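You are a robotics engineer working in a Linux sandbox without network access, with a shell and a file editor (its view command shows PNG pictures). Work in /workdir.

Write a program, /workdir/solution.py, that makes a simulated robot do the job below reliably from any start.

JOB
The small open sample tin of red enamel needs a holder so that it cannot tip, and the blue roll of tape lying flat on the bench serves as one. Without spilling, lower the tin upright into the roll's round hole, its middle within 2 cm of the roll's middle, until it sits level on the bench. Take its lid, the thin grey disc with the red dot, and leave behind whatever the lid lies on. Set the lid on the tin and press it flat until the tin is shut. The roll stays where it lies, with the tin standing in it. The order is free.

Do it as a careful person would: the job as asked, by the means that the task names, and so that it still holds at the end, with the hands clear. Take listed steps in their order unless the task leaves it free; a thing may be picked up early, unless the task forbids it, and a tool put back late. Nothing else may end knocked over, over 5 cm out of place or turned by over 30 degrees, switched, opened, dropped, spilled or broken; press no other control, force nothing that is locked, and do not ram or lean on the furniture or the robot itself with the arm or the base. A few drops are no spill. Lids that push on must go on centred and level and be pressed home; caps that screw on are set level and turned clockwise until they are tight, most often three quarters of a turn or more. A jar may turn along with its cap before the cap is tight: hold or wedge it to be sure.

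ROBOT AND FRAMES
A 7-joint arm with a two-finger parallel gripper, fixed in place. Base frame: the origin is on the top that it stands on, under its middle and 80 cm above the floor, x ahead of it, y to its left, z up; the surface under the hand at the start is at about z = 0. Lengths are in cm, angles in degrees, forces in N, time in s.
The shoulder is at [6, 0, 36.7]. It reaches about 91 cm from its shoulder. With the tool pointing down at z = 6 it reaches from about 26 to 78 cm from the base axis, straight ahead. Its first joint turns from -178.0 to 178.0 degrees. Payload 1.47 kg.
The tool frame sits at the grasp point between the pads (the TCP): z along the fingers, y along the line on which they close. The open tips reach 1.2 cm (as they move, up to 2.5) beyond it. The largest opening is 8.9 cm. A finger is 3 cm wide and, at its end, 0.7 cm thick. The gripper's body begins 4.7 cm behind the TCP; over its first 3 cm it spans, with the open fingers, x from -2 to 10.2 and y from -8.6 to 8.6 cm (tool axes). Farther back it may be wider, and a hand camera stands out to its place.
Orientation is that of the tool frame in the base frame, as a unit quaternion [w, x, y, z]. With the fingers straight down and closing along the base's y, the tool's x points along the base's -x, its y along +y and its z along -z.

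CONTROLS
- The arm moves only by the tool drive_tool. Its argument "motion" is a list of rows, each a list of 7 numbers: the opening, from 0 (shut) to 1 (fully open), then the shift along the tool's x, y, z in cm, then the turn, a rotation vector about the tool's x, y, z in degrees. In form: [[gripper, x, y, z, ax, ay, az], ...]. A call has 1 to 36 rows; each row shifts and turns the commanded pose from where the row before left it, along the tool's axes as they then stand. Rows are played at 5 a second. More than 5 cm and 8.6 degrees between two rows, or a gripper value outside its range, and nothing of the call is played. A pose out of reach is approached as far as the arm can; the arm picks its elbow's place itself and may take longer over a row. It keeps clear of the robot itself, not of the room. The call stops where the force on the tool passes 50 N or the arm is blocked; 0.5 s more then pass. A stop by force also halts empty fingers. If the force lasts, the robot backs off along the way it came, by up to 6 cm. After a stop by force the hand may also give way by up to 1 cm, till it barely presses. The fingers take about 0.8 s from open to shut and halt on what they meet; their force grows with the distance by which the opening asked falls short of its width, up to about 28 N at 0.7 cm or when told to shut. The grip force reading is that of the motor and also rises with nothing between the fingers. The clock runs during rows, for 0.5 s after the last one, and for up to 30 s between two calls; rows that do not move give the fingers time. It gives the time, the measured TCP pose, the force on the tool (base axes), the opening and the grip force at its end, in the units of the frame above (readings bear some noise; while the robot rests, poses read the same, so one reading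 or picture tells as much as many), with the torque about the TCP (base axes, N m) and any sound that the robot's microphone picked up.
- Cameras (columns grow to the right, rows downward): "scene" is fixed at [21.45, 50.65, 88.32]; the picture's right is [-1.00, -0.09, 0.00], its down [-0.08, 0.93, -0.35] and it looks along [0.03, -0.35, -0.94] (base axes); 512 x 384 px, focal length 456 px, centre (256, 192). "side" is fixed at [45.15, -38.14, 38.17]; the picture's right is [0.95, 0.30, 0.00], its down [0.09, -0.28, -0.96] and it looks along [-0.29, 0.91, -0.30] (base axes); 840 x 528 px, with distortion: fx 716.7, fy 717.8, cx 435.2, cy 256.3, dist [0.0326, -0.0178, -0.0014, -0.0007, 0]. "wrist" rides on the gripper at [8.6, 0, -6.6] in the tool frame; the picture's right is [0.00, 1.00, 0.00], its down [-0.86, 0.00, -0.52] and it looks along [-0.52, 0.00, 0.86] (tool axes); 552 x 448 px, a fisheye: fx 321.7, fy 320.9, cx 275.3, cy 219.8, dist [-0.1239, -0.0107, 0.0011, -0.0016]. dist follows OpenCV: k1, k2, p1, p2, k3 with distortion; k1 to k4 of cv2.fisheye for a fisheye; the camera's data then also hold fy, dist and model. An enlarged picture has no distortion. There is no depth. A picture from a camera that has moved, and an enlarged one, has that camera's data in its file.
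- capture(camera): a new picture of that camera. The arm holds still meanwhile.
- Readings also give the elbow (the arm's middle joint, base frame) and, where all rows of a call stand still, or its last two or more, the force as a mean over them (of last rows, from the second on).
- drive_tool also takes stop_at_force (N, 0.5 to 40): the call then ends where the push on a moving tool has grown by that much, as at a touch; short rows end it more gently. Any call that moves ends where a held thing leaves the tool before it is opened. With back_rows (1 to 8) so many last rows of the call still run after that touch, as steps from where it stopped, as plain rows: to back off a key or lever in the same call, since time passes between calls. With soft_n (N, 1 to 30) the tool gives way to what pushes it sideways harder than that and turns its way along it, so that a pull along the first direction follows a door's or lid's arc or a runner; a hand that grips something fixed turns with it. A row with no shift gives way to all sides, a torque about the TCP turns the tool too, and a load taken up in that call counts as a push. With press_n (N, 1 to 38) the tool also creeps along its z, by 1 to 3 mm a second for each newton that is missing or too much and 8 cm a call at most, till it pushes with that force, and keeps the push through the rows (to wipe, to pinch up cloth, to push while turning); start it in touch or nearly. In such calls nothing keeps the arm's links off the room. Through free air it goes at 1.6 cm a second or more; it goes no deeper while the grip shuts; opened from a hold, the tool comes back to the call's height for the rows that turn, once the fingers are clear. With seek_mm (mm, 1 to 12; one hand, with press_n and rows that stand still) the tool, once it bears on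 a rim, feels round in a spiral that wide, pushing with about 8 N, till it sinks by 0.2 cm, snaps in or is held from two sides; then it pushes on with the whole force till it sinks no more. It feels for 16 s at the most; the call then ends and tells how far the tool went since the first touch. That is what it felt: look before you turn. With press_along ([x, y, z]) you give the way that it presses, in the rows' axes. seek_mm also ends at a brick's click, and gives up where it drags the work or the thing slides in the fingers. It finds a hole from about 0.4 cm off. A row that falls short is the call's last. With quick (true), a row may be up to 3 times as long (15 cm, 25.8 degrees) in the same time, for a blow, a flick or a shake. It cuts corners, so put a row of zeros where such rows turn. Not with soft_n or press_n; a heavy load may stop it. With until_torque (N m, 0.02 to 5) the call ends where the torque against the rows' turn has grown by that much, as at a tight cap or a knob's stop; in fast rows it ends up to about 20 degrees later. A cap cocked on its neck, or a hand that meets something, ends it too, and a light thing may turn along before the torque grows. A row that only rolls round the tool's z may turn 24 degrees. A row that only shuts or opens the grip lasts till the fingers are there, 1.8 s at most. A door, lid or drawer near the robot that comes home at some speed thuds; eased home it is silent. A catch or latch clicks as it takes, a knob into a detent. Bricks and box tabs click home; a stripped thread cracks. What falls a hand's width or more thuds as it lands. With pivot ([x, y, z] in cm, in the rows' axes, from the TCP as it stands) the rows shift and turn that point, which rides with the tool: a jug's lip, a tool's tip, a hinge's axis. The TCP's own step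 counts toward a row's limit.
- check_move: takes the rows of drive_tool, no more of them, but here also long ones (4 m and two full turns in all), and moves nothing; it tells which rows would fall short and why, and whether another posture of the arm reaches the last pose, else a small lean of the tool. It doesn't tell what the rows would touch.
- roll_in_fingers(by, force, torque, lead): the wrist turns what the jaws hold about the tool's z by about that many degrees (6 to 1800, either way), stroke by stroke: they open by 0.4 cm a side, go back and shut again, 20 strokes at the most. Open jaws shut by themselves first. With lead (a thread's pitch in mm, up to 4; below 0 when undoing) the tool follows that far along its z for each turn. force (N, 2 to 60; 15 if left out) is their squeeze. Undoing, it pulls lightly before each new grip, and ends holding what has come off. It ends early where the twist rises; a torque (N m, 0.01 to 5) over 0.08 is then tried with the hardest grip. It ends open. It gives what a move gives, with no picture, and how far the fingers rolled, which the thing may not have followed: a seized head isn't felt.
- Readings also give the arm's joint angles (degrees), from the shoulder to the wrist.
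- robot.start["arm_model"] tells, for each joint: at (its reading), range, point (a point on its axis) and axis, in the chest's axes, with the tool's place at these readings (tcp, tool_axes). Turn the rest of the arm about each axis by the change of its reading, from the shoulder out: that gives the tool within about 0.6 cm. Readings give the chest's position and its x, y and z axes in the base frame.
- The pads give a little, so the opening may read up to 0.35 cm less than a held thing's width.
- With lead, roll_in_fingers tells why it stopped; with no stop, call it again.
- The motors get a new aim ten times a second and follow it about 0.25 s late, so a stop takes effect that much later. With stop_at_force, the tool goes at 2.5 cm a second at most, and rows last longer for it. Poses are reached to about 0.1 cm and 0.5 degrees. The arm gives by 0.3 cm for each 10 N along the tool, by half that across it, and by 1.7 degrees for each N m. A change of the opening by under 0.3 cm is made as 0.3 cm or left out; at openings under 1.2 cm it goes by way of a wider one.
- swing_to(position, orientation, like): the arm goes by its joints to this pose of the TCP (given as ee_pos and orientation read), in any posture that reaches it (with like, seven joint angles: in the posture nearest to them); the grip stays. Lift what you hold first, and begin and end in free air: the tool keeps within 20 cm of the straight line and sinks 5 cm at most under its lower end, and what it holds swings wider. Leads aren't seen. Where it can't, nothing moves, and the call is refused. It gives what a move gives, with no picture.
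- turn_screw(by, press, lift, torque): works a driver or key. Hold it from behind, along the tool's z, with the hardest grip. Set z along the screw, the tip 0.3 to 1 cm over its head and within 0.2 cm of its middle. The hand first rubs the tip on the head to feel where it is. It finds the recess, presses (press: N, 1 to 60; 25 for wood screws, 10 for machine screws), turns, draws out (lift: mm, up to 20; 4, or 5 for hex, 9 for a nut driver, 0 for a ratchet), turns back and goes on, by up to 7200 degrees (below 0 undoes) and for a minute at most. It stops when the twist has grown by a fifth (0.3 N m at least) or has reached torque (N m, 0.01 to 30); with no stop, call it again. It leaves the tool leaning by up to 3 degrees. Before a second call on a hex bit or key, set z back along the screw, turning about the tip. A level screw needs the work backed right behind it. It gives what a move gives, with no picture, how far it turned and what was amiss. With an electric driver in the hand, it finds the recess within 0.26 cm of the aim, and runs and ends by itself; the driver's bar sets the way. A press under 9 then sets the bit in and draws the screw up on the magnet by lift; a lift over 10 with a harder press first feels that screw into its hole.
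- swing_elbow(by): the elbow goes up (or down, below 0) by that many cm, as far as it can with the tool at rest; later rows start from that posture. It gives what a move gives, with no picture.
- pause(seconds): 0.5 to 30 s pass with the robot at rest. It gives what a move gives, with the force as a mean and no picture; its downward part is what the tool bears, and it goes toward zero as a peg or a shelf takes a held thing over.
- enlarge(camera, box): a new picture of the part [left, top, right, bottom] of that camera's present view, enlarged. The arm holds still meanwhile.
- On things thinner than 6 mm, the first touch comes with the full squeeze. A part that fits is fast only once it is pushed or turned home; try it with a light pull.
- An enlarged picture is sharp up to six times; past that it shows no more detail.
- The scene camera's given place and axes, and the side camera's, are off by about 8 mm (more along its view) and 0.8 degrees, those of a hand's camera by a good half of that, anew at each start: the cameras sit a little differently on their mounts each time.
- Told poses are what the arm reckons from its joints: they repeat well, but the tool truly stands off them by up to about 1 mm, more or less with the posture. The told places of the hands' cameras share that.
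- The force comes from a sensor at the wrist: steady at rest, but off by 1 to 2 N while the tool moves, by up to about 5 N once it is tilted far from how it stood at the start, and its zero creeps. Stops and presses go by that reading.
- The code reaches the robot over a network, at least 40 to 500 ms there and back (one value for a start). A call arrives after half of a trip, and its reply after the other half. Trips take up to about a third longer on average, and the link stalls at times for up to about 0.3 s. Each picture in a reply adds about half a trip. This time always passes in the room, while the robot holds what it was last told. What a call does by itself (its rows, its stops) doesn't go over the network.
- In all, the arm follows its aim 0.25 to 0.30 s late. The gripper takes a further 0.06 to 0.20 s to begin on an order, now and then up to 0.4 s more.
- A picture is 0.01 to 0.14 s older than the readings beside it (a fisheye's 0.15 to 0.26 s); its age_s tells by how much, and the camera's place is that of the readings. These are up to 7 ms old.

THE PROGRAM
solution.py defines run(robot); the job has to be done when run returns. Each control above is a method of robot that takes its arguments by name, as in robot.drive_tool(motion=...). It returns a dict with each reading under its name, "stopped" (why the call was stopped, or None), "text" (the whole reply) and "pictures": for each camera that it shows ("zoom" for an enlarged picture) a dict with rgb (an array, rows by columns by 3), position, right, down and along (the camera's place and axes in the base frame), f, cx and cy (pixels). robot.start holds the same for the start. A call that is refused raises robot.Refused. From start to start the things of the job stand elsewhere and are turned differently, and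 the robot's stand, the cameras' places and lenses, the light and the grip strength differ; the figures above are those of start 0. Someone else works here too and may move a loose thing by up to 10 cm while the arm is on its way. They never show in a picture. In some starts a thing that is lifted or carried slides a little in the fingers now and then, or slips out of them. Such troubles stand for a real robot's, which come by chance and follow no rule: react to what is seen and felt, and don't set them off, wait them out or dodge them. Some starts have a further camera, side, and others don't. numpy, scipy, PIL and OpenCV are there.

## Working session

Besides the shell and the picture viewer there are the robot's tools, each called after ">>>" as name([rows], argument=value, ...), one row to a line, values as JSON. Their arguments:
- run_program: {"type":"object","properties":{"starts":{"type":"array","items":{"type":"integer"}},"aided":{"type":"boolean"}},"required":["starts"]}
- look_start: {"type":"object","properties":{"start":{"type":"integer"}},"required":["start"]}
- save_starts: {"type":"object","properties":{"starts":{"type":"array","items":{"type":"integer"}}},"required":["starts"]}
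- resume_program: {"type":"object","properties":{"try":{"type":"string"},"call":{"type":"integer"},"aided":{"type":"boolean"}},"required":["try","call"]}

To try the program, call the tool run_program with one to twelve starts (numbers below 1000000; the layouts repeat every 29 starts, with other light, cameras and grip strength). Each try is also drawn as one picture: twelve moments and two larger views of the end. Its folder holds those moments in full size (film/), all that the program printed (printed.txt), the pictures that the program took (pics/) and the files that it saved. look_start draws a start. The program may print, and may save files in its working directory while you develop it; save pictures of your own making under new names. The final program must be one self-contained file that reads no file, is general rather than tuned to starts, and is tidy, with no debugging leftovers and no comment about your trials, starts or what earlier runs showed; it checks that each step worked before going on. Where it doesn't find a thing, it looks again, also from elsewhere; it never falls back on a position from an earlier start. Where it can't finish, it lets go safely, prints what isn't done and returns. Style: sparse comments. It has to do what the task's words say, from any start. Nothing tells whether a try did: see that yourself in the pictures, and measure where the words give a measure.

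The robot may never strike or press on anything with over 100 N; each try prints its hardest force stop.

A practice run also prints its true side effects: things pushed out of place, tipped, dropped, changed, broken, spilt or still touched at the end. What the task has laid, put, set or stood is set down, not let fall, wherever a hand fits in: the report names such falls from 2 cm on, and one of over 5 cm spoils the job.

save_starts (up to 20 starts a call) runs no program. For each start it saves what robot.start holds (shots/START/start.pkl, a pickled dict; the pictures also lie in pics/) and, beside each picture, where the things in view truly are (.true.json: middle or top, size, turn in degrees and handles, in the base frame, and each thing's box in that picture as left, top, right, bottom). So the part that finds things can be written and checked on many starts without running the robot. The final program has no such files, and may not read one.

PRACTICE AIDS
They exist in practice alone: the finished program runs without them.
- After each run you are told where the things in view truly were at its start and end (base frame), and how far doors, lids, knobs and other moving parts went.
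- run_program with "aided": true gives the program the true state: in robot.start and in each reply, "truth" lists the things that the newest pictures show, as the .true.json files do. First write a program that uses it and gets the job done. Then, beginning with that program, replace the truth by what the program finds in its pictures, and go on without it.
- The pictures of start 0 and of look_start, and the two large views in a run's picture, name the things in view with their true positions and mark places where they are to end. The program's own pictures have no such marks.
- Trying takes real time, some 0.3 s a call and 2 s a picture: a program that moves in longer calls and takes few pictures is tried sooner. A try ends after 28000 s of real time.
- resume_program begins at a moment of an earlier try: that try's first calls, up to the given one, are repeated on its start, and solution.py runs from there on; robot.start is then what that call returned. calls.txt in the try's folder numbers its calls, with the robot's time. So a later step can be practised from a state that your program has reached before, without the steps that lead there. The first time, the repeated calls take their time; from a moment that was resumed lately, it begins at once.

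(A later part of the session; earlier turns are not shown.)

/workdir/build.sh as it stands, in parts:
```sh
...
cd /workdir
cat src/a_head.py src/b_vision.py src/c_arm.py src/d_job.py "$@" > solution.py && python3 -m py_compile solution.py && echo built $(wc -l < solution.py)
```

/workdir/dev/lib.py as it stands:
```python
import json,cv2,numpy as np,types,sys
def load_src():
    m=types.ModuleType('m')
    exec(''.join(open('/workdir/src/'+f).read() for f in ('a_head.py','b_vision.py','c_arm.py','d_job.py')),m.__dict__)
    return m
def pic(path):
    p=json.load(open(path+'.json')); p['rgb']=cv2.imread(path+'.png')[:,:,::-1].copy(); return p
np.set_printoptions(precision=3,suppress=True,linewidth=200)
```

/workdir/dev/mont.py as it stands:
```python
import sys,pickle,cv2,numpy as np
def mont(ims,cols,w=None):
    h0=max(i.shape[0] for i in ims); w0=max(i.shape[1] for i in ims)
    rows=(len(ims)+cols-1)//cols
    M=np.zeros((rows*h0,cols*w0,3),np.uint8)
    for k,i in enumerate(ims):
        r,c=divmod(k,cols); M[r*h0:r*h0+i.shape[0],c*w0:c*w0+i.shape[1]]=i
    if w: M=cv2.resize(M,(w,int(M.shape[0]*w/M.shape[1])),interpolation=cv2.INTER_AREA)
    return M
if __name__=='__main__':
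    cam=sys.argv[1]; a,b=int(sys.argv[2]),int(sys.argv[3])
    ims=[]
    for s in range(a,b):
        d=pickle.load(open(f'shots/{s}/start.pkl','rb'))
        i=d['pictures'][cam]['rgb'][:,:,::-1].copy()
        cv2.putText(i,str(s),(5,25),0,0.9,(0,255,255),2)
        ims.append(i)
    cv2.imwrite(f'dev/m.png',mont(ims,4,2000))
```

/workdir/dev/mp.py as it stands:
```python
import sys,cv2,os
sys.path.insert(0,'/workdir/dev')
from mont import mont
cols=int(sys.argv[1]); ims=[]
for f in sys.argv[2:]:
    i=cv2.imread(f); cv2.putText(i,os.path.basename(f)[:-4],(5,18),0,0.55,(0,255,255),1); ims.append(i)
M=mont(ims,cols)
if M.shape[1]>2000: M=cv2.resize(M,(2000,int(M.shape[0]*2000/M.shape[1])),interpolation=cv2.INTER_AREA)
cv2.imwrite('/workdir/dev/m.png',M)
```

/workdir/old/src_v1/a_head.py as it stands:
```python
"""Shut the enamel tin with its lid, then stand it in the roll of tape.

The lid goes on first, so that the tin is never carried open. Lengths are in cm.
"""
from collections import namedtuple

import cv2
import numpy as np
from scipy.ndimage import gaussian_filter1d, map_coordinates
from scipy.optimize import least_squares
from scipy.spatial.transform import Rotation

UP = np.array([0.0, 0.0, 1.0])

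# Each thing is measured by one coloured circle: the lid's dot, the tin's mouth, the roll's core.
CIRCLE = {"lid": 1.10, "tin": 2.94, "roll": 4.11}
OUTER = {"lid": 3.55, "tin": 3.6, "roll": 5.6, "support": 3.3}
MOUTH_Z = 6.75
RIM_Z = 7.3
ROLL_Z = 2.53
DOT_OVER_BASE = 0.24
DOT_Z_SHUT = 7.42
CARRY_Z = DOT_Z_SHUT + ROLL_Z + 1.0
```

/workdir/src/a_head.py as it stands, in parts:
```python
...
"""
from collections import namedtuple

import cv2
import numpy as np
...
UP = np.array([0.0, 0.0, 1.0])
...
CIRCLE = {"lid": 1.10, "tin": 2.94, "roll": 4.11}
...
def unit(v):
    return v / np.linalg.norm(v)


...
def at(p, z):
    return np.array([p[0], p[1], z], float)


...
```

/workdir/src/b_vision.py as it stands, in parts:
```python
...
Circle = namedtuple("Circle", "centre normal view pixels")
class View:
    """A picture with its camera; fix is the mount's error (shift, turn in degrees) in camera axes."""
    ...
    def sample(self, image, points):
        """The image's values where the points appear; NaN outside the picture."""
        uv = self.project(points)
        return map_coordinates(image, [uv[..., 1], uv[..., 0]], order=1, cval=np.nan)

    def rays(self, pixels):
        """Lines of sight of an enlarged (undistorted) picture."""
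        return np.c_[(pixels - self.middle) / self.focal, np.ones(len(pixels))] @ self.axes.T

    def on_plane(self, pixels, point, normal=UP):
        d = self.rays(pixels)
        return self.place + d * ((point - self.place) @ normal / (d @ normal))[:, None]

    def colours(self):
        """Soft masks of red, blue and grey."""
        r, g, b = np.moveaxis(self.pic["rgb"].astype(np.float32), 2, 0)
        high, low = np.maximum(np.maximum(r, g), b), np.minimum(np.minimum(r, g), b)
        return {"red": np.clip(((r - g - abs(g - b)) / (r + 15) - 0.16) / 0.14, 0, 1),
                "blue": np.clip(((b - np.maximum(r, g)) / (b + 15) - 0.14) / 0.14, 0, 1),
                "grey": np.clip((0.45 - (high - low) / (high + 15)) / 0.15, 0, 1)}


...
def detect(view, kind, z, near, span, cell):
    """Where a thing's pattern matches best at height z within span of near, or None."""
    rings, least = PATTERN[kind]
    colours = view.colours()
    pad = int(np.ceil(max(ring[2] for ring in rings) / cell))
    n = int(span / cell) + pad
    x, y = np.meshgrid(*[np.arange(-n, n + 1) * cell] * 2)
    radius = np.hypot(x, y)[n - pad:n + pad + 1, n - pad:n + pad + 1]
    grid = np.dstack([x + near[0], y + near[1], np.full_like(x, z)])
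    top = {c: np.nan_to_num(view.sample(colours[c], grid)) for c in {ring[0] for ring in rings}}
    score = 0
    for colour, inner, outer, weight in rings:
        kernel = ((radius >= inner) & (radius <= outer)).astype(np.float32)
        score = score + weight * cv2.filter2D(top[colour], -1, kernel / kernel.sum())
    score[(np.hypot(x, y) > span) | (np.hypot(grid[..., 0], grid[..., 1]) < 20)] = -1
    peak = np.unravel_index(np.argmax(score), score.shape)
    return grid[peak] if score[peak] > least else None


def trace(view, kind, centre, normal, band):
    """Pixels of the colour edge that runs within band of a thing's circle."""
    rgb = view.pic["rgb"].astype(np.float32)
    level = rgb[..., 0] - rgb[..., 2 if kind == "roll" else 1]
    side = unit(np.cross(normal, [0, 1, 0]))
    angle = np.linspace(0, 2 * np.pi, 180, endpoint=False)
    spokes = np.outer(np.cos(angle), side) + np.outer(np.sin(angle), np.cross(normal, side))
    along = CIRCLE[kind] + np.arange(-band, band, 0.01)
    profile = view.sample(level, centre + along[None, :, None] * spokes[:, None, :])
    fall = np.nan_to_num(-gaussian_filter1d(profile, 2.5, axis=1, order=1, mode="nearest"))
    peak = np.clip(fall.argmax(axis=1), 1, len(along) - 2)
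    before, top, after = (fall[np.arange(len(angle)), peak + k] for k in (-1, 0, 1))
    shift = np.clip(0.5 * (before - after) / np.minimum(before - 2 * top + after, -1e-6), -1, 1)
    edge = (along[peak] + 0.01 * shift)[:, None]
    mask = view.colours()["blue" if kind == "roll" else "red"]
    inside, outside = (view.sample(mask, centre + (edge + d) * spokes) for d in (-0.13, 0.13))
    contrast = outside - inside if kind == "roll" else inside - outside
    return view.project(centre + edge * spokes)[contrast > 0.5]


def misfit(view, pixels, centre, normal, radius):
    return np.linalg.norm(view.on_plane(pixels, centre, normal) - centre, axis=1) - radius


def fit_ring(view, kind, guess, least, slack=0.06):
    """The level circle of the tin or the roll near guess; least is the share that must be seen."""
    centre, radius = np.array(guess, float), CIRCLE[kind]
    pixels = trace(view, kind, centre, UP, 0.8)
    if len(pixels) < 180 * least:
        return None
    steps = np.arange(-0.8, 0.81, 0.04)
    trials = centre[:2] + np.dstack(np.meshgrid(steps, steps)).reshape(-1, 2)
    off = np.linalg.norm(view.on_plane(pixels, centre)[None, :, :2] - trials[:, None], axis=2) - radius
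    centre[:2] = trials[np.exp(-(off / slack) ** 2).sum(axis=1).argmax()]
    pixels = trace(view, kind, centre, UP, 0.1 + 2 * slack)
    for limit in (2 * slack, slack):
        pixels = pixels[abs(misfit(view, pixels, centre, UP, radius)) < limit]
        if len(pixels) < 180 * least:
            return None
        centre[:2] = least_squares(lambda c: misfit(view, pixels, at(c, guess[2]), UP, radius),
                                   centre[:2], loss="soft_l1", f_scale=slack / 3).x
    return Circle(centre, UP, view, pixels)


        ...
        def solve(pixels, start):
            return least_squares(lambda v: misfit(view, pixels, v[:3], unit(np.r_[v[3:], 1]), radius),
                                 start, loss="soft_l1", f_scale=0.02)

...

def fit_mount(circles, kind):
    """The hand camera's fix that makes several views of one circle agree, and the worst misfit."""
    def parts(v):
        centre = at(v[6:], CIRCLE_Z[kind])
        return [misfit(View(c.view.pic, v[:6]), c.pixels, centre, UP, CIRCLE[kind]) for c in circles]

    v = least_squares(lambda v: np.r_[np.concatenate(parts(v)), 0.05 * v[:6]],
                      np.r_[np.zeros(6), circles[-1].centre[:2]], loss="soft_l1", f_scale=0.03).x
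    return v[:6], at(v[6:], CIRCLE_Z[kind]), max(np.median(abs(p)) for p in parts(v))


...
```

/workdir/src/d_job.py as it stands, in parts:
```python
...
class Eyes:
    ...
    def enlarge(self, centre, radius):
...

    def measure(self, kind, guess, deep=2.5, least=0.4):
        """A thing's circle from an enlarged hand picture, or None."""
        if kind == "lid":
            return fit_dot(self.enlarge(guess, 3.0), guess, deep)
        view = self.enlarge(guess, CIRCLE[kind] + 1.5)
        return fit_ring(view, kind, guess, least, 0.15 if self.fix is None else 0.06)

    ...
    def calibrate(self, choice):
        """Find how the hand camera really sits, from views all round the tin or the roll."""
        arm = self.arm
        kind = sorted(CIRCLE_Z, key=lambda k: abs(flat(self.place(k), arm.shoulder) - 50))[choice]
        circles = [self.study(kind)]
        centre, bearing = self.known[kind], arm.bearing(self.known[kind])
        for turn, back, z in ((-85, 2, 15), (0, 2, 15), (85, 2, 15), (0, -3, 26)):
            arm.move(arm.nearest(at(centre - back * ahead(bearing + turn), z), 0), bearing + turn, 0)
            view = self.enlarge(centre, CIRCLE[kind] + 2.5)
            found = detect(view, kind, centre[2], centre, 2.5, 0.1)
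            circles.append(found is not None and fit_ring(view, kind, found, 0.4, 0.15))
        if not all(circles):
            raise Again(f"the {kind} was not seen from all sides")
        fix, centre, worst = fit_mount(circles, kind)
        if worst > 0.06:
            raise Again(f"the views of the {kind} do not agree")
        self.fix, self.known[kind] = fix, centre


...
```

```bash
cd /workdir && for s in 88 97; do echo == $s; awk '/aim_at_roll<lower_tin capture/{f=1} f' runs/013_start$s/trace.txt | grep -v -e "enlarge<" -e "capture<" -e "jaws<let_go" | cut -c1-160 | head -48; done
```

```text
== 88
79 aim_at_roll<lower_tin capture {'camera': 'wrist'}
80 aim_at_roll<lower_tin capture {'camera': 'scene'}
83 move<rise<let_go_safely 114.8 [43.15, 32.61, 13.02] F [-0.4, 0.1, 0.2] w 8.88 0.0   | [-0.01, -0.06, -0.01] [58.0, 23.8, -16.8, 122.7, 11.7, 35.0, -4.3]
84 move<rise<travel<study 116.3 [43.13, 32.58, 17.03] F [-0.2, 0.1, 0.3] w 8.88 0.0   | [-0.01, -0.03, 0.01] [58.9, 18.6, -18.0, 122.2, 8.8, 40.4, -2.2]
85 move<travel<study 117.7 [47.55, 31.68, 17.0] F [-0.4, 0.1, 0.2] w 8.88 0.1   | [-0.01, -0.05, 0.01] [54.3, 23.3, -17.9, 115.3, 10.3, 43.0, -7.0]
   >> follow roll True 
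   >> measure roll C([50.87 34.13  2.53] n[0. 0.] 172) 
88 move<rise<travel<study 119.2 [47.59, 31.63, 18.4] F [-0.3, 0.1, 0.2] w 8.88 0.0   | [0.0, -0.04, 0.01] [54.4, 21.7, -18.2, 115.0, 9.4, 44.8, -6.5]
89 move<travel<study 121.4 [40.15, 29.94, 18.39] F [-0.4, 0.1, 0.2] w 8.88 0.1   | [0.0, -0.06, 0.01] [58.4, 10.1, -17.1, 131.0, 4.7, 39.3, -3.2]
   >> follow lid True 
   >> measure lid C([40.74 31.14  8.27] n[-0.454 -0.132] 180) 
92 move<travel<take_tin 123.2 [40.81, 31.11, 11.88] F [-0.4, -0.1, 0.3] w 8.88 0.2   | [0.02, -0.06, 0.01] [58.7, 21.5, -16.4, 129.2, 11.7, 30.7, -8.4]
   >> measure lid C([40.77 31.19  8.33] n[-0.453 -0.129] 180) 
   >> look_closer ([40.768 31.194  8.332] [-0.453 -0.129  0.882]) 
94 move<take_tin 126.1 [39.21, 30.72, 11.52] F [-0.3, -0.1, 0.1] w 8.88 0.0   | [0.02, -0.03, 0.01] [91.9, 25.3, -37.3, 149.8, 20.8, -11.7, 23.0]
95 move<settle<take_tin 127.5 [39.64, 30.9, 10.63] F [-0.4, -0.3, 0.3] w 8.88 0.1   | [0.04, -0.04, 0.01] [87.9, 26.9, -34.0, 148.7, 19.6, -12.9, 23.7]
96 move<settle<take_tin 128.8 [39.63, 30.9, 10.64] F [-0.4, -0.3, 0.3] w 8.88 0.0   | [0.04, -0.04, 0.02] [87.9, 26.9, -34.0, 148.7, 19.6, -12.9, 23.7]
97 move<take_tin 131.8 [41.61, 31.47, 6.62] F [-0.4, -0.1, 0.2] w 8.88 0.1   | [0.01, -0.05, 0.01] [75.6, 35.1, -24.3, 143.2, 15.4, -17.7, 26.4]
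98 jaws<grip<take_tin 133.2 [41.61, 31.47, 6.62] F [-0.4, 0.0, 0.1] w 7.6 0.1   | [-0.01, -0.03, 0.01] [75.6, 35.1, -24.3, 143.2, 15.4, -17.7, 26.4]
99 jaws<grip<take_tin 135.0 [41.62, 31.46, 6.63] F [0.0, -0.4, 0.6] w 7.07 28.1   | [0.0, -0.05, 0.01] [75.6, 35.1, -24.4, 143.2, 15.4, -17.6, 26.4]
      TRUE small enamel tin ([42.5, 31.7, 4.8], 29)
      TRUE lid ([40.7, 31.1, 8.1], 29)
   >> measure lid None 
   >> measure lid None 
102 move<let_go_safely 136.3 [41.62, 31.46, 6.63] F [-0.1, -0.3, 0.6] w 7.07 27.6 stopped in row 2: the force on the tool changed by  | [0.02, -0.05, 0.02] [75.
105 move<rise<let_go_safely 141.7 [41.62, 31.42, 12.97] F [-0.5, -0.1, 0.1] w 8.83 0.1   | [0.01, -0.05, -0.01] [90.7, 24.6, -39.6, 146.3, 19.1, -7.8, 21.5]
106 move<rise<travel<study 143.1 [41.63, 31.46, 16.95] F [-0.4, -0.1, -0.1] w 8.83 0.2   | [0.02, -0.06, 0.02] [107.8, 20.7, -57.3, 146.9, 19.4, -0.6, 20.3]
107 move<travel<study 145.8 [47.73, 31.73, 17.01] F [-0.4, -0.1, 0.1] w 8.83 0.1   | [0.04, -0.07, 0.01] [68.2, 26.6, -33.1, 114.4, 20.3, 44.9, -14.0]
   >> follow roll True 
   >> measure roll C([50.88 34.14  2.53] n[0. 0.] 172) 
110 move<rise<travel<study 147.2 [47.67, 31.71, 19.31] F [-0.5, -0.1, 0.1] w 8.83 0.0   | [0.03, -0.09, 0.01] [69.0, 23.9, -34.2, 113.9, 18.0, 47.6, -12.5]
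111 move<travel<study 149.5 [37.82, 28.53, 19.29] F [-0.3, -0.1, 0.4] w 8.83 0.2   | [0.03, -0.04, 0.01] [77.5, 5.2, -35.5, 136.4, 4.7, 39.3, -3.6]
   >> follow lid True 
   >> measure lid C([40.71 31.21  8.28] n[-0.451 -0.134] 180) 
114 move<travel<take_tin 152.0 [40.73, 31.17, 11.88] F [-0.5, -0.2, 0.3] w 8.83 0.1   | [0.04, -0.08, 0.0] [73.2, 23.9, -30.3, 128.7, 22.5, 32.2, -16.2]
   >> measure lid C([40.75 31.29  8.32] n[-0.449 -0.131] 180) 
   >> look_closer ([40.754 31.29   8.321] [-0.449 -0.131  0.884]) 
116 move<take_tin 154.9 [39.21, 30.86, 11.53] F [-0.3, -0.2, 0.2] w 8.83 0.1   | [0.03, -0.03, 0.03] [87.5, 24.8, -29.5, 147.7, 39.9, -12.2, 5.5]
117 move<settle<take_tin 156.3 [39.57, 30.97, 10.64] F [-0.4, -0.2, 0.3] w 8.83 0.0   | [0.02, -0.03, 0.02] [83.0, 26.2, -25.5, 146.8, 38.1, -13.8, 6.5]
118 move<take_tin 159.3 [41.65, 31.54, 6.6] F [-0.4, -0.1, 0.3] w 8.83 0.0   | [0.02, -0.04, 0.01] [69.5, 34.4, -15.3, 141.5, 31.5, -18.8, 10.1]
119 jaws<grip<take_tin 160.8 [41.65, 31.54, 6.61] F [-0.3, -0.3, 0.2] w 7.55 0.1   | [0.04, -0.02, 0.01] [69.5, 34.4, -15.3, 141.6, 31.5, -18.8, 10.1]
120 jaws<grip<take_tin 162.6 [41.66, 31.53, 6.61] F [-0.1, -0.6, 0.7] w 7.07 27.8   | [0.03, -0.02, 0.01] [69.5, 34.4, -15.3, 141.6, 31.5, -18.8, 10.1]
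      TRUE lid ([40.7, 31.2, 8.1], 29)
   >> measure lid None 
   >> measure lid None 
123 move<let_go_safely 163.9 [41.66, 31.53, 6.61] F [0.0, -0.4, 0.6] w 7.07 27.4 stopped in row 2: the force on the tool changed by  | [0.06, 0.0, 0.02] [69.4, 
      TRUE small enamel tin ([42.4, 31.7, 4.8], 28)
      TRUE lid ([40.7, 31.2, 8.1], 28)
== 97
84 aim_at_roll<lower_tin capture {'camera': 'wrist'}
85 aim_at_roll<lower_tin capture {'camera': 'scene'}
      TRUE small enamel tin ([42.1, 16.1, 5.7], 19)
      TRUE lid ([41.1, 16.9, 9.3], 19)
      TRUE masking tape ([42.2, 16.1, 1.3], 0)
      TRUE small enamel tin ([41.7, 16.5, 4.7], 23)
      TRUE lid ([40.4, 17.3, 8.2], 23)
      TRUE masking tape ([42.4, 16.0, 1.3], 0)
88 move<rise<let_go_safely 130.6 [42.4, 16.86, 13.01] F [0.4, 0.3, -0.1] w 8.89 0.0   | [-0.04, 0.06, 0.01] [29.6, 9.7, -4.5, 143.3, 1.2, 27.1, -1.7]
89 move<rise<travel<study 132.0 [42.34, 16.88, 18.48] F [0.2, 0.4, -0.4] w 8.89 0.1   | [-0.06, 0.04, 0.0] [29.5, 0.9, -4.6, 142.2, 0.0, 36.9, -0.9]
90 move<travel<study 133.6 [38.72, 15.16, 18.45] F [0.4, 0.3, 0.0] w 8.89 0.0   | [-0.04, 0.07, 0.0] [29.2, -5.9, -4.4, 150.1, -0.9, 35.9, 0.4]
   >> follow lid True 
   >> measure lid C([40.39 17.33  8.29] n[-0.332  0.214] 180) 
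   >> measure roll C([41.42 16.53  2.53] n[0. 0.] 29) 
94 move<travel<take_tin 136.5 [40.37, 17.36, 11.92] F [0.6, 0.2, 0.1] w 8.89 0.0   | [-0.03, 0.09, 0.01] [30.0, 9.3, -3.0, 146.8, 0.9, 23.8, -0.5]
   >> measure lid C([40.39 17.36  8.32] n[-0.324  0.217] 180) 
   >> look_closer ([40.392 17.361  8.324] [-0.324  0.217  0.921]) 
96 move<take_tin 140.2 [39.17, 18.17, 11.72] F [0.5, -0.1, -0.5] w 8.89 0.1   | [-0.01, 0.06, -0.01] [71.8, 10.4, -38.2, 150.7, -51.5, 19.3, 117.1]
97 move<settle<take_tin 141.4 [39.5, 17.9, 10.73] F [0.5, 0.2, -0.4] w 8.89 0.1   | [-0.04, 0.06, -0.02] [71.2, 13.3, -38.4, 150.2, -52.2, 16.7, 117.9]
98 move<take_tin 144.5 [41.07, 16.96, 6.52] F [0.4, 0.1, -0.3] w 8.89 0.0   | [-0.03, 0.06, -0.02] [69.1, 26.1, -39.5, 146.6, -54.7, 6.2, 121.8]
99 jaws<grip<take_tin 145.9 [40.95, 16.94, 6.53] F [0.5, 0.3, -0.4] w 7.56 0.0   | [-0.05, 0.06, -0.02] [69.4, 26.0, -39.6, 146.8, -54.8, 6.2, 122.0]
100 jaws<grip<take_tin 147.8 [40.95, 16.94, 6.54] F [0.5, 0.5, -0.2] w 7.11 25.1   | [-0.05, 0.06, -0.02] [69.4, 26.0, -39.7, 146.8, -54.8, 6.2, 122.0]
   >> measure lid None 
   >> measure lid None 
103 move<let_go_safely 149.4 [40.95, 16.94, 6.54] F [0.5, 0.3, 0.1] w 7.11 24.8 stopped in row 3: the force on the tool changed by  | [-0.04, 0.06, -0.01] [69.5
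      TRUE lid ([40.5, 17.3, 8.2], 23)
106 move<rise<let_go_safely 154.5 [40.97, 16.96, 12.98] F [0.6, 0.2, -0.5] w 8.89 0.0   | [-0.04, 0.06, -0.03] [68.7, 8.5, -38.2, 149.9, -50.6, 20.4, 112.3]
107 move<rise<travel<study 156.0 [40.97, 16.96, 19.28] F [0.3, 0.2, -0.7] w 8.89 0.1   | [-0.06, 0.03, -0.02] [68.9, -6.1, -36.4, 149.8, -47.2, 34.7, 105.5]
108 move<travel<study 159.4 [36.79, 15.61, 19.29] F [0.5, 0.5, -0.1] w 8.89 0.2   | [-0.07, 0.08, 0.01] [84.3, -19.2, -59.6, 152.0, -25.6, 40.7, 19.3]
   >> follow lid True 
   >> measure lid C([40.38 17.4   8.34] n[-0.33   0.219] 180) 
   >> measure roll None 
112 move<travel<study 161.4 [38.1, 15.46, 16.93] F [0.1, 0.3, -0.2] w 8.89 0.1   | [-0.05, 0.01, 0.0] [92.8, -11.3, -69.4, 151.3, -19.0, 34.0, 13.9]
   >> follow roll True 
   >> measure roll C([42.34 16.04  2.53] n[0. 0.] 90) 
115 move<travel<take_tin 163.4 [40.35, 17.39, 11.9] F [0.4, 0.4, -0.2] w 8.89 0.0   | [-0.06, 0.06, 0.01] [86.9, 18.1, -55.7, 145.2, 32.9, 28.1, -24.2]
   >> measure lid C([40.43 17.4   8.35] n[-0.323  0.222] 180) 
   >> look_closer ([40.43  17.402  8.355] [-0.323  0.222  0.92 ]) 
117 move<take_tin 167.4 [39.16, 18.2, 11.67] F [0.4, 0.1, -0.6] w 8.89 0.0   | [-0.03, 0.04, -0.02] [118.7, 38.0, -67.6, 151.5, 44.5, 16.7, 47.2]
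118 move<settle<take_tin 168.7 [39.56, 18.01, 10.74] F [0.3, 0.2, -0.5] w 8.89 0.1   | [-0.04, 0.03, -0.01] [114.6, 38.0, -63.7, 150.8, 45.6, 14.7, 46.1]
119 move<take_tin 171.7 [41.05, 16.99, 6.49] F [0.4, 0.3, -0.5] w 8.89 0.0   | [-0.06, 0.04, -0.02] [96.1, 39.9, -46.5, 146.9, 51.1, 6.1, 40.6]
120 jaws<grip<take_tin 173.0 [41.04, 16.97, 6.49] F [0.3, 0.2, -0.6] w 7.6 0.0   | [-0.04, 0.03, -0.01] [96.1, 39.9, -46.5, 147.0, 51.1, 6.0, 40.6]
121 jaws<grip<take_tin 174.6 [41.04, 16.97, 6.48] F [0.3, 0.1, -0.4] w 7.11 24.8   | [-0.05, 0.04, -0.02] [96.1, 39.9, -46.5, 147.0, 51.1, 6.0, 40.6]
      TRUE small enamel tin ([41.7, 16.5, 4.7], 24)
      TRUE lid ([40.5, 17.3, 8.2], 24)
   >> measure lid None 
   >> measure lid None 
124 move<let_go_safely 176.2 [41.04, 16.97, 6.47] F [0.4, 0.2, -0.2] w 7.11 24.6 stopped in row 3: the force on the tool changed by  | [-0.03, 0.04, -0.02] [96.
```

```bash
cd /workdir && ls runs/013_start88/pics | grep png | sed -n 20,40p | tr '\n' ' '; echo;  ls runs/013_start97/pics | grep png | sed -n 20,40p | tr '\n' ' '; cat > dev/picof.py <<'EOF'
import sys,glob,pickle,json,os,numpy as np
def pics(run):
    """call number -> picture path (without extension)"""
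    log=pickle.load(open(run+'/log.pkl','rb'))
    files=sorted(glob.glob(run+'/pics/*.json'),key=lambda f:int(os.path.basename(f).split('_')[0]))
    files=[f for f in files if not f.endswith('true.json') and not os.path.basename(f).startswith('000')]
    calls=[(n,name) for n,name,kw,r in log if name in('capture','enlarge')]
    return {n:f[:-5] for (n,name),f in zip(calls,files)}
if __name__=='__main__':
    P=pics(sys.argv[1]); print(' '.join(P[int(n)]+'.png' for n in sys.argv[2:]))
EOF
python3 dev/mp.py 4 $(python3 dev/picof.py runs/013_start88 91 93 100 101) $(python3 dev/picof.py runs/013_start97 92 95 101 102)
```

```text
072_wrist.png 073_zoom.png 077_wrist.png 078_zoom.png 080_zoom.png 088_zoom.png 090_zoom.png 093_zoom.png 096_wrist.png 097_scene.png 104_wrist.png 105_zoom.png 108_wrist.png 109_zoom.png 112_zoom.png 120_zoom.png 121_zoom.png 129_wrist.png 130_zoom.png 134_wrist.png 135_zoom.png 
079_wrist.png 080_zoom.png 083_wrist.png 084_zoom.png 087_zoom.png 094_zoom.png 097_zoom.png 099_zoom.png 103_wrist.png 104_scene.png 111_wrist.png 112_zoom.png 113_zoom.png 115_zoom.png 122_zoom.png 123_zoom.png 132_wrist.png 133_zoom.png 134_zoom.png 136_wrist.png 137_zoom.png 
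```

View /workdir/dev/m.png

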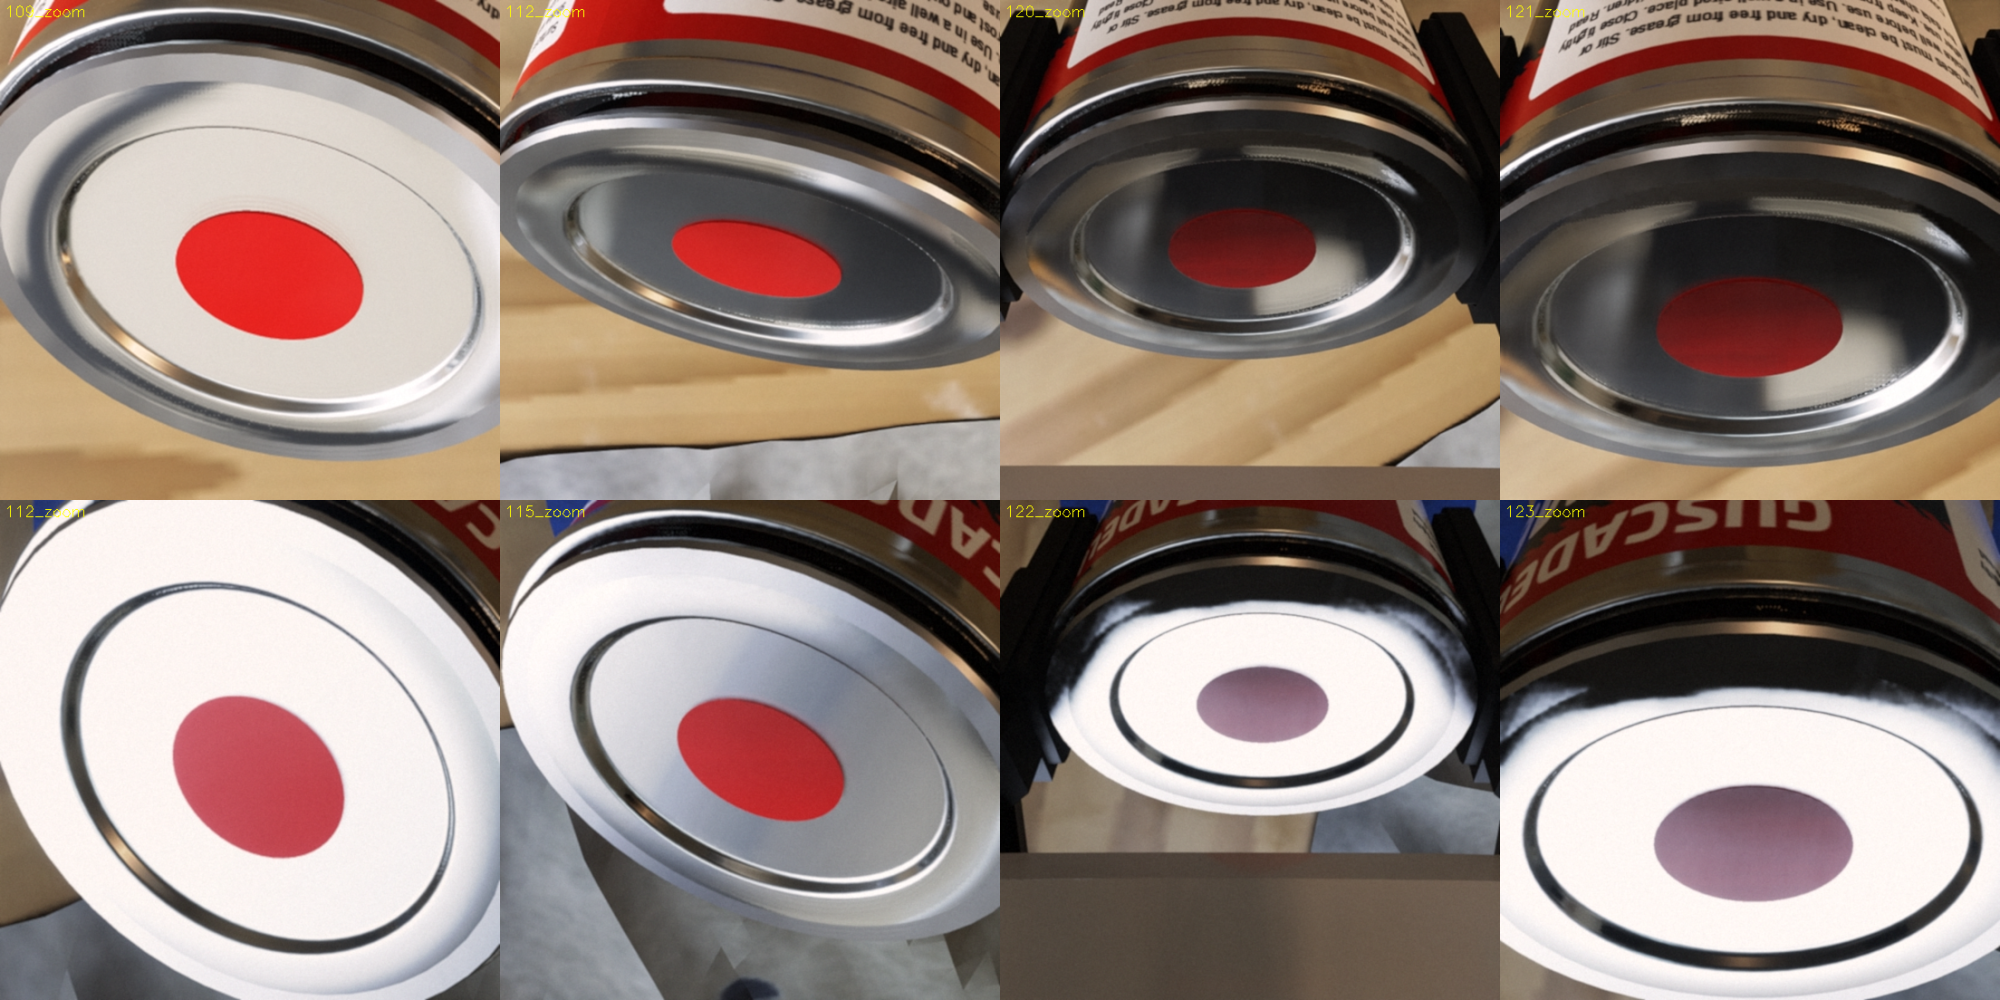

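```bash
cd /workdir && cp -r src old/src_v2 && python3 - <<'EOF'
import re
p='src/b_vision.py'; s=open(p).read()

s=s.replace('''    def colours(self):
        """Soft masks of red, blue and grey."""
        r, g, b = np.moveaxis(self.pic["rgb"].astype(np.float32), 2, 0)
        high, low = np.maximum(np.maximum(r, g), b), np.minimum(np.minimum(r, g), b)
        return {"red": np.clip(((r - g - abs(g - b)) / (r + 15) - 0.16) / 0.14, 0, 1),
''','''    @cached_property
    def colours(self):
        """Soft masks of red, blue and grey; tint also finds a red that glare has washed out."""
        r, g, b = np.moveaxis(self.pic["rgb"].astype(np.float32), 2, 0)
        high, low = np.maximum(np.maximum(r, g), b), np.minimum(np.minimum(r, g), b)
        return {"red": np.clip(((r - g - abs(g - b)) / (r + 15) - 0.16) / 0.14, 0, 1),
                "tint": (r - g - np.maximum(g - b, 0)) / (r + 15) / 0.12,
''')
s=s.replace('''    colours = view.colours()
''','')
s=s.replace('view.sample(colours[c], grid)','view.sample(view.colours[c], grid)')
s=s.replace('''    mask = view.colours()["blue" if kind == "roll" else "red"]
''','''    mask = view.colours[{"roll": "blue", "tin": "red", "lid": "tint"}[kind]]
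''')

a=s.index('def fit_ring'); b=s.index('def fit_mount')
s=s[:a]+'''def fit_ring(view, kind, guess, least, any_size):
    """The level circle of the tin or the roll near guess; least is the share that must be seen."""
    pixels = trace(view, kind, guess, UP, CIRCLE[kind], 1.2 if any_size else 0.8)
    if len(pixels) < 180 * least:
        return None
    steps = np.arange(-0.8, 0.81, 0.04)
    trials = guess[:2] + np.dstack(np.meshgrid(steps, steps)).reshape(-1, 2)
    radii = np.linalg.norm(view.on_plane(pixels, guess)[None, :, :2] - trials[:, None], axis=2)
    sizes = np.median(radii, axis=1) if any_size else np.full(len(trials), CIRCLE[kind])
    best = np.exp(-((radii - sizes[:, None]) / 0.06) ** 2).sum(axis=1).argmax()
    centre, radius = at(trials[best], guess[2]), sizes[best]
    pixels = trace(view, kind, centre, UP, radius, 0.22)
    for limit in (0.12, 0.06):
        pixels = pixels[abs(misfit(view, pixels, centre, UP, radius)) < limit]
        if len(pixels) < 180 * least:
            return None
        centre[:2] = least_squares(lambda c: misfit(view, pixels, at(c, guess[2]), UP, radius),
                                   centre[:2], loss="soft_l1", f_scale=0.02).x
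    return Circle(centre, UP, view, pixels)


def circle_pose(view, outline, radius, axis):
    """Middle and normal of the circle with this outline; of the two answers, the one nearer to axis."""
    x, y, z = view.rays(outline).T
    terms = np.linalg.svd(np.c_[x * x, y * y, z * z, 2 * x * y, 2 * x * z, 2 * y * z], full_matrices=False)[2][-1]
    cone = terms[[[0, 3, 4], [3, 1, 5], [4, 5, 2]]]
    (low, mid, high), vectors = np.linalg.eigh(-np.sign(np.linalg.det(cone)) * cone)
    if not low < 0 < mid:
        return None
    toward = -np.sign(vectors[:, 0] @ [x[0], y[0], z[0]]) * vectors[:, 0]
    normal = max((unit(np.sqrt(mid - low) * toward + side * np.sqrt(high - mid) * vectors[:, 2])
                  for side in (1, -1)), key=axis.dot)
    ray = np.linalg.solve(cone, normal)
    return view.place - ray / (ray @ normal) * radius * mid / np.sqrt(-low * high), normal


def fit_dot(view, guess, deep, axis):
    """Place and normal of the lid's dot, at most deep from guess. Its true size gives its distance."""
    radius = CIRCLE["lid"]
    tint = cv2.GaussianBlur(view.colours["tint"], (0, 0), 1.5)
    for least in (2.0, 1.0, 0.5):
        outlines = cv2.findContours((tint > least).astype(np.uint8), cv2.RETR_LIST, cv2.CHAIN_APPROX_NONE)[0]
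        poses = [circle_pose(view, o[:, 0], radius, axis) for o in outlines if cv2.contourArea(o) > 150]
        for centre, normal in sorted(filter(None, poses), key=lambda pose: np.linalg.norm(pose[0] - guess)):
            if np.linalg.norm(centre - guess) > deep + 2 or normal[2] < 0.3:
                continue
            pixels = trace(view, "lid", centre, normal, radius, 0.25)
            if len(pixels) < 110:
                continue
            fit = least_squares(lambda v: misfit(view, pixels, v[:3], unit(np.r_[v[3:], 1]), radius),
                                np.r_[centre, normal[:2] / normal[2]], loss="soft_l1", f_scale=0.02)
            good = abs(fit.fun) < 0.03
            if good.sum() >= 110 and np.linalg.norm(fit.x[:3] - guess) < deep:
                return Circle(fit.x[:3], unit(np.r_[fit.x[3:], 1]), view, pixels[good])
    return None


'''+s[b:]
s=s.replace('''def trace(view, kind, centre, normal, band):
    """Pixels of the colour edge that runs within band of a thing's circle."""''','''def trace(view, kind, centre, normal, radius, band):
    """Pixels of a thing's colour edge that runs within band of a circle."""''')
s=s.replace("along = CIRCLE[kind] + np.arange(-band, band, 0.01)","along = radius + np.arange(-band, band, 0.01)")
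open(p,'w').write(s)

p='src/a_head.py'; s=open(p).read()
s=s.replace("from collections import namedtuple\n","from collections import namedtuple\nfrom functools import cached_property\n")
open(p,'w').write(s)

p='src/d_job.py'; s=open(p).read()
s=s.replace('''    def measure(self, kind, guess, deep=2.5, least=0.4):''','''    def measure(self, kind, guess, deep=2.5, least=0.4, axis=UP):''')
s=s.replace('''            return fit_dot(self.enlarge(guess, 3.0), guess, deep)
        view = self.enlarge(guess, CIRCLE[kind] + 1.5)
        return fit_ring(view, kind, guess, least, 0.15 if self.fix is None else 0.06)''','''            return fit_dot(self.enlarge(guess, 3.0), guess, deep, axis)
        return fit_ring(self.enlarge(guess, CIRCLE[kind] + 1.5), kind, guess, least, self.fix is None)''')
s=s.replace("fit_ring(view, kind, found, 0.4, 0.15)","fit_ring(view, kind, found, 0.4, True)")
open(p,'w').write(s)
EOF
python3 --version
cat > dev/t_reg.py <<'EOF'
import sys,re,glob,types,time; sys.path.insert(0,'dev')
from lib import *
from picof import pics
from multiprocessing import Pool
new=load_src()
old=types.ModuleType('o'); exec(''.join(open('old/src_v2/'+f).read() for f in ('a_head.py','b_vision.py')),old.__dict__)
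def nums(s): return np.array(list(map(float,re.findall(r'-?\d+\.\d*(?:e-?\d+)?',s))))
def one(run):
    out=[]
    P=pics(run); fix=None; n=None; true={}; cal=[]
    L=open(run+'/trace.txt').read().split('\n')
    for l in L[:260]:
        m=re.match(r'(\d+) (\S+)',l)
        if m: n,where=int(m[1]),m[2]
        if m and where=='enlarge<calibrate': cal.append(n)
        t=re.match(r'\s+TRUE (.*) \((\[.*\]), (.*)\)',l)
        if t: true[t[1]]=nums(t[2])
        if '>> fit_mount' in l:
            kind=l.split()[2]; v=nums(l); fix=v[:6]; c=v[6:9]; cs=[]
            for k in cal[-4:]:
                view=new.View(pic(P[k])); f=new.detect(view,kind,c[2],c,2.5,0.1)
                cs.append(new.fit_ring(view,kind,f,0.4,True))
            if all(cs):
                r=new.fit_mount(cs,kind); out.append(('cal',run,[len(x.pixels) for x in cs],np.abs(r[0]-fix).max().round(2),round(r[2],3)))
            else: out.append(('cal',run,'FAIL'))
        if '>> measure lid' in l:
            g=true['lid']+[0,0,.12]; p=pic(P[n])
            a=old.fit_dot(old.View(p,fix),g,2.5); b=new.fit_dot(new.View(p,fix),g,2.5,new.UP)
            if a and b: out.append(('dot',run,n,np.abs(a.centre-b.centre).max(),np.abs(a.normal-b.normal).max(),len(b.pixels)))
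            else: out.append(('miss',run,n,a and a.centre,b and (b.centre,b.normal,len(b.pixels)),g))
    return out
runs=sorted(glob.glob('runs/01[1-3]_start*'))
with Pool(4) as p: R=sum(p.map(one,runs),[])
for r in R:
    if r[0]=='miss' or (r[0]=='cal' and (r[2]=='FAIL' or min(r[2])<170 or r[3]>.3)) or (r[0]=='dot' and (r[3]>.03 or r[4]>.01 or r[5]<170)): print(r)
print(sum(r[0]=='dot' for r in R),sum(r[0]=='cal' for r in R))
cs=[]
for n in ('016','018','021','023'):
    v=new.View(pic(f'runs/013_start90/pics/{n}_zoom')); g=np.array([62.7,13.5,6.75])
    cs.append(new.fit_ring(v,'tin',new.detect(v,'tin',6.75,g,2.5,.1),.4,True))
print([len(c.pixels) for c in cs],new.fit_mount(cs,'tin'))
EOF
nproc; time python3 dev/t_reg.py
```

```text
Python 3.13.15
2
('cal', 'runs/011_start29', [180, 180, 180, 180], np.float64(0.44), np.float64(0.006))
('cal', 'runs/012_start59', [180, 180, 180, 180], np.float64(0.71), np.float64(0.006))
('cal', 'runs/012_start60', [151, 180, 180, 180], np.float64(0.2), np.float64(0.003))
('cal', 'runs/012_start61', [180, 180, 180, 180], np.float64(0.35), np.float64(0.006))
('cal', 'runs/012_start65', [180, 180, 180, 180], np.float64(0.71), np.float64(0.006))
('cal', 'runs/013_start88', [180, 180, 180, 180], np.float64(0.32), np.float64(0.022))
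('miss', 'runs/013_start88', 100, None, (array([40.758, 31.284,  8.312]), array([-0.441, -0.135,  0.887]), 180), array([40.7 , 31.1 ,  8.22]))
('miss', 'runs/013_start88', 101, None, (array([40.759, 31.284,  8.315]), array([-0.441, -0.134,  0.887]), 180), array([40.7 , 31.1 ,  8.22]))
('miss', 'runs/013_start88', 121, None, (array([40.758, 31.378,  8.319]), array([-0.44 , -0.131,  0.888]), 180), array([40.7 , 31.2 ,  8.22]))
('miss', 'runs/013_start88', 122, None, (array([40.764, 31.38 ,  8.33 ]), array([-0.441, -0.13 ,  0.888]), 180), array([40.7 , 31.2 ,  8.22]))
('miss', 'runs/013_start88', 142, None, (array([40.735, 31.415,  8.317]), array([-0.438, -0.132,  0.889]), 180), array([40.7 , 31.3 ,  8.22]))
('miss', 'runs/013_start88', 143, None, (array([40.742, 31.416,  8.33 ]), array([-0.439, -0.131,  0.889]), 180), array([40.7 , 31.3 ,  8.22]))
('miss', 'runs/013_start91', 99, None, (array([32.605, 29.187,  8.184]), array([ 0.455, -0.266,  0.85 ]), 156), array([32.7 , 29.2 ,  8.22]))
('miss', 'runs/013_start91', 100, None, (array([32.671, 29.144,  8.184]), array([ 0.455, -0.26 ,  0.852]), 161), array([32.7 , 29.2 ,  8.22]))
('miss', 'runs/013_start91', 120, None, (array([32.584, 29.225,  8.191]), array([ 0.458, -0.259,  0.85 ]), 151), array([32.8 , 29.2 ,  8.22]))
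('miss', 'runs/013_start91', 121, None, (array([32.628, 29.202,  8.186]), array([ 0.45 , -0.26 ,  0.854]), 143), array([32.8 , 29.2 ,  8.22]))
('miss', 'runs/013_start91', 141, None, (array([32.713, 29.046,  8.19 ]), array([ 0.453, -0.243,  0.858]), 180), array([32.7 , 29.1 ,  8.22]))
('miss', 'runs/013_start91', 142, None, (array([32.755, 29.022,  8.191]), array([ 0.452, -0.24 ,  0.859]), 180), array([32.7 , 29.1 ,  8.22]))
('cal', 'runs/013_start94', [180, 180, 180, 180], np.float64(0.66), np.float64(0.004))
('cal', 'runs/013_start96', [180, 180, 180, 180], np.float64(1.07), np.float64(0.007))
('miss', 'runs/013_start97', 101, None, (array([40.352, 17.375,  8.221]), array([-0.334,  0.215,  0.918]), 179), array([40.4 , 17.3 ,  8.32]))
('miss', 'runs/013_start97', 102, None, (array([40.374, 17.358,  8.244]), array([-0.325,  0.207,  0.923]), 180), array([40.4 , 17.3 ,  8.32]))
('miss', 'runs/013_start97', 122, None, (array([40.435, 17.39 ,  8.306]), array([-0.334,  0.218,  0.917]), 179), array([40.5 , 17.3 ,  8.32]))
('miss', 'runs/013_start97', 123, None, (array([40.44 , 17.384,  8.292]), array([-0.325,  0.21 ,  0.922]), 180), array([40.5 , 17.3 ,  8.32]))
('miss', 'runs/013_start97', 141, None, (array([40.393, 17.487,  8.216]), array([-0.335,  0.219,  0.917]), 180), array([40.5 , 17.4 ,  8.32]))
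('miss', 'runs/013_start97', 142, None, (array([40.436, 17.452,  8.28 ]), array([-0.324,  0.21 ,  0.923]), 180), array([40.5 , 17.4 ,  8.32]))
('cal', 'runs/013_start98', [180, 180, 180, 180], np.float64(0.85), np.float64(0.007))
('miss', 'runs/013_start98', 100, None, (array([37.061, 35.263,  8.175]), array([-0.191,  0.361,  0.913]), 180), array([37.2 , 35.1 ,  8.22]))
('miss', 'runs/013_start98', 101, None, (array([37.055, 35.272,  8.174]), array([-0.191,  0.36 ,  0.913]), 180), array([37.2 , 35.1 ,  8.22]))
('miss', 'runs/013_start98', 119, None, (array([37.048, 35.279,  8.159]), array([-0.189,  0.361,  0.913]), 180), array([37.2 , 35.1 ,  8.22]))
('miss', 'runs/013_start98', 120, None, (array([37.04 , 35.293,  8.161]), array([-0.19 ,  0.36 ,  0.913]), 180), array([37.2 , 35.1 ,  8.22]))
('miss', 'runs/013_start98', 139, None, (array([37.034, 35.244,  8.171]), array([-0.189,  0.361,  0.913]), 180), array([37.2 , 35.1 ,  8.22]))
('miss', 'runs/013_start98', 140, None, (array([37.025, 35.264,  8.174]), array([-0.189,  0.36 ,  0.914]), 180), array([37.2 , 35.1 ,  8.22]))
('miss', 'runs/013_start98', 158, None, (array([37.049, 35.247,  8.159]), array([-0.189,  0.361,  0.913]), 180), array([37.2 , 35.1 ,  8.22]))
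511 31
[180, 180, 180, 180] (array([ 0.318, -0.689,  1.555,  0.182,  0.162,  0.295]), array([62.906, 13.392,  6.75 ]), np.float64(0.004886159567561554))
real	0m20.499s
user	0m35.542s
sys	0m2.326s
```

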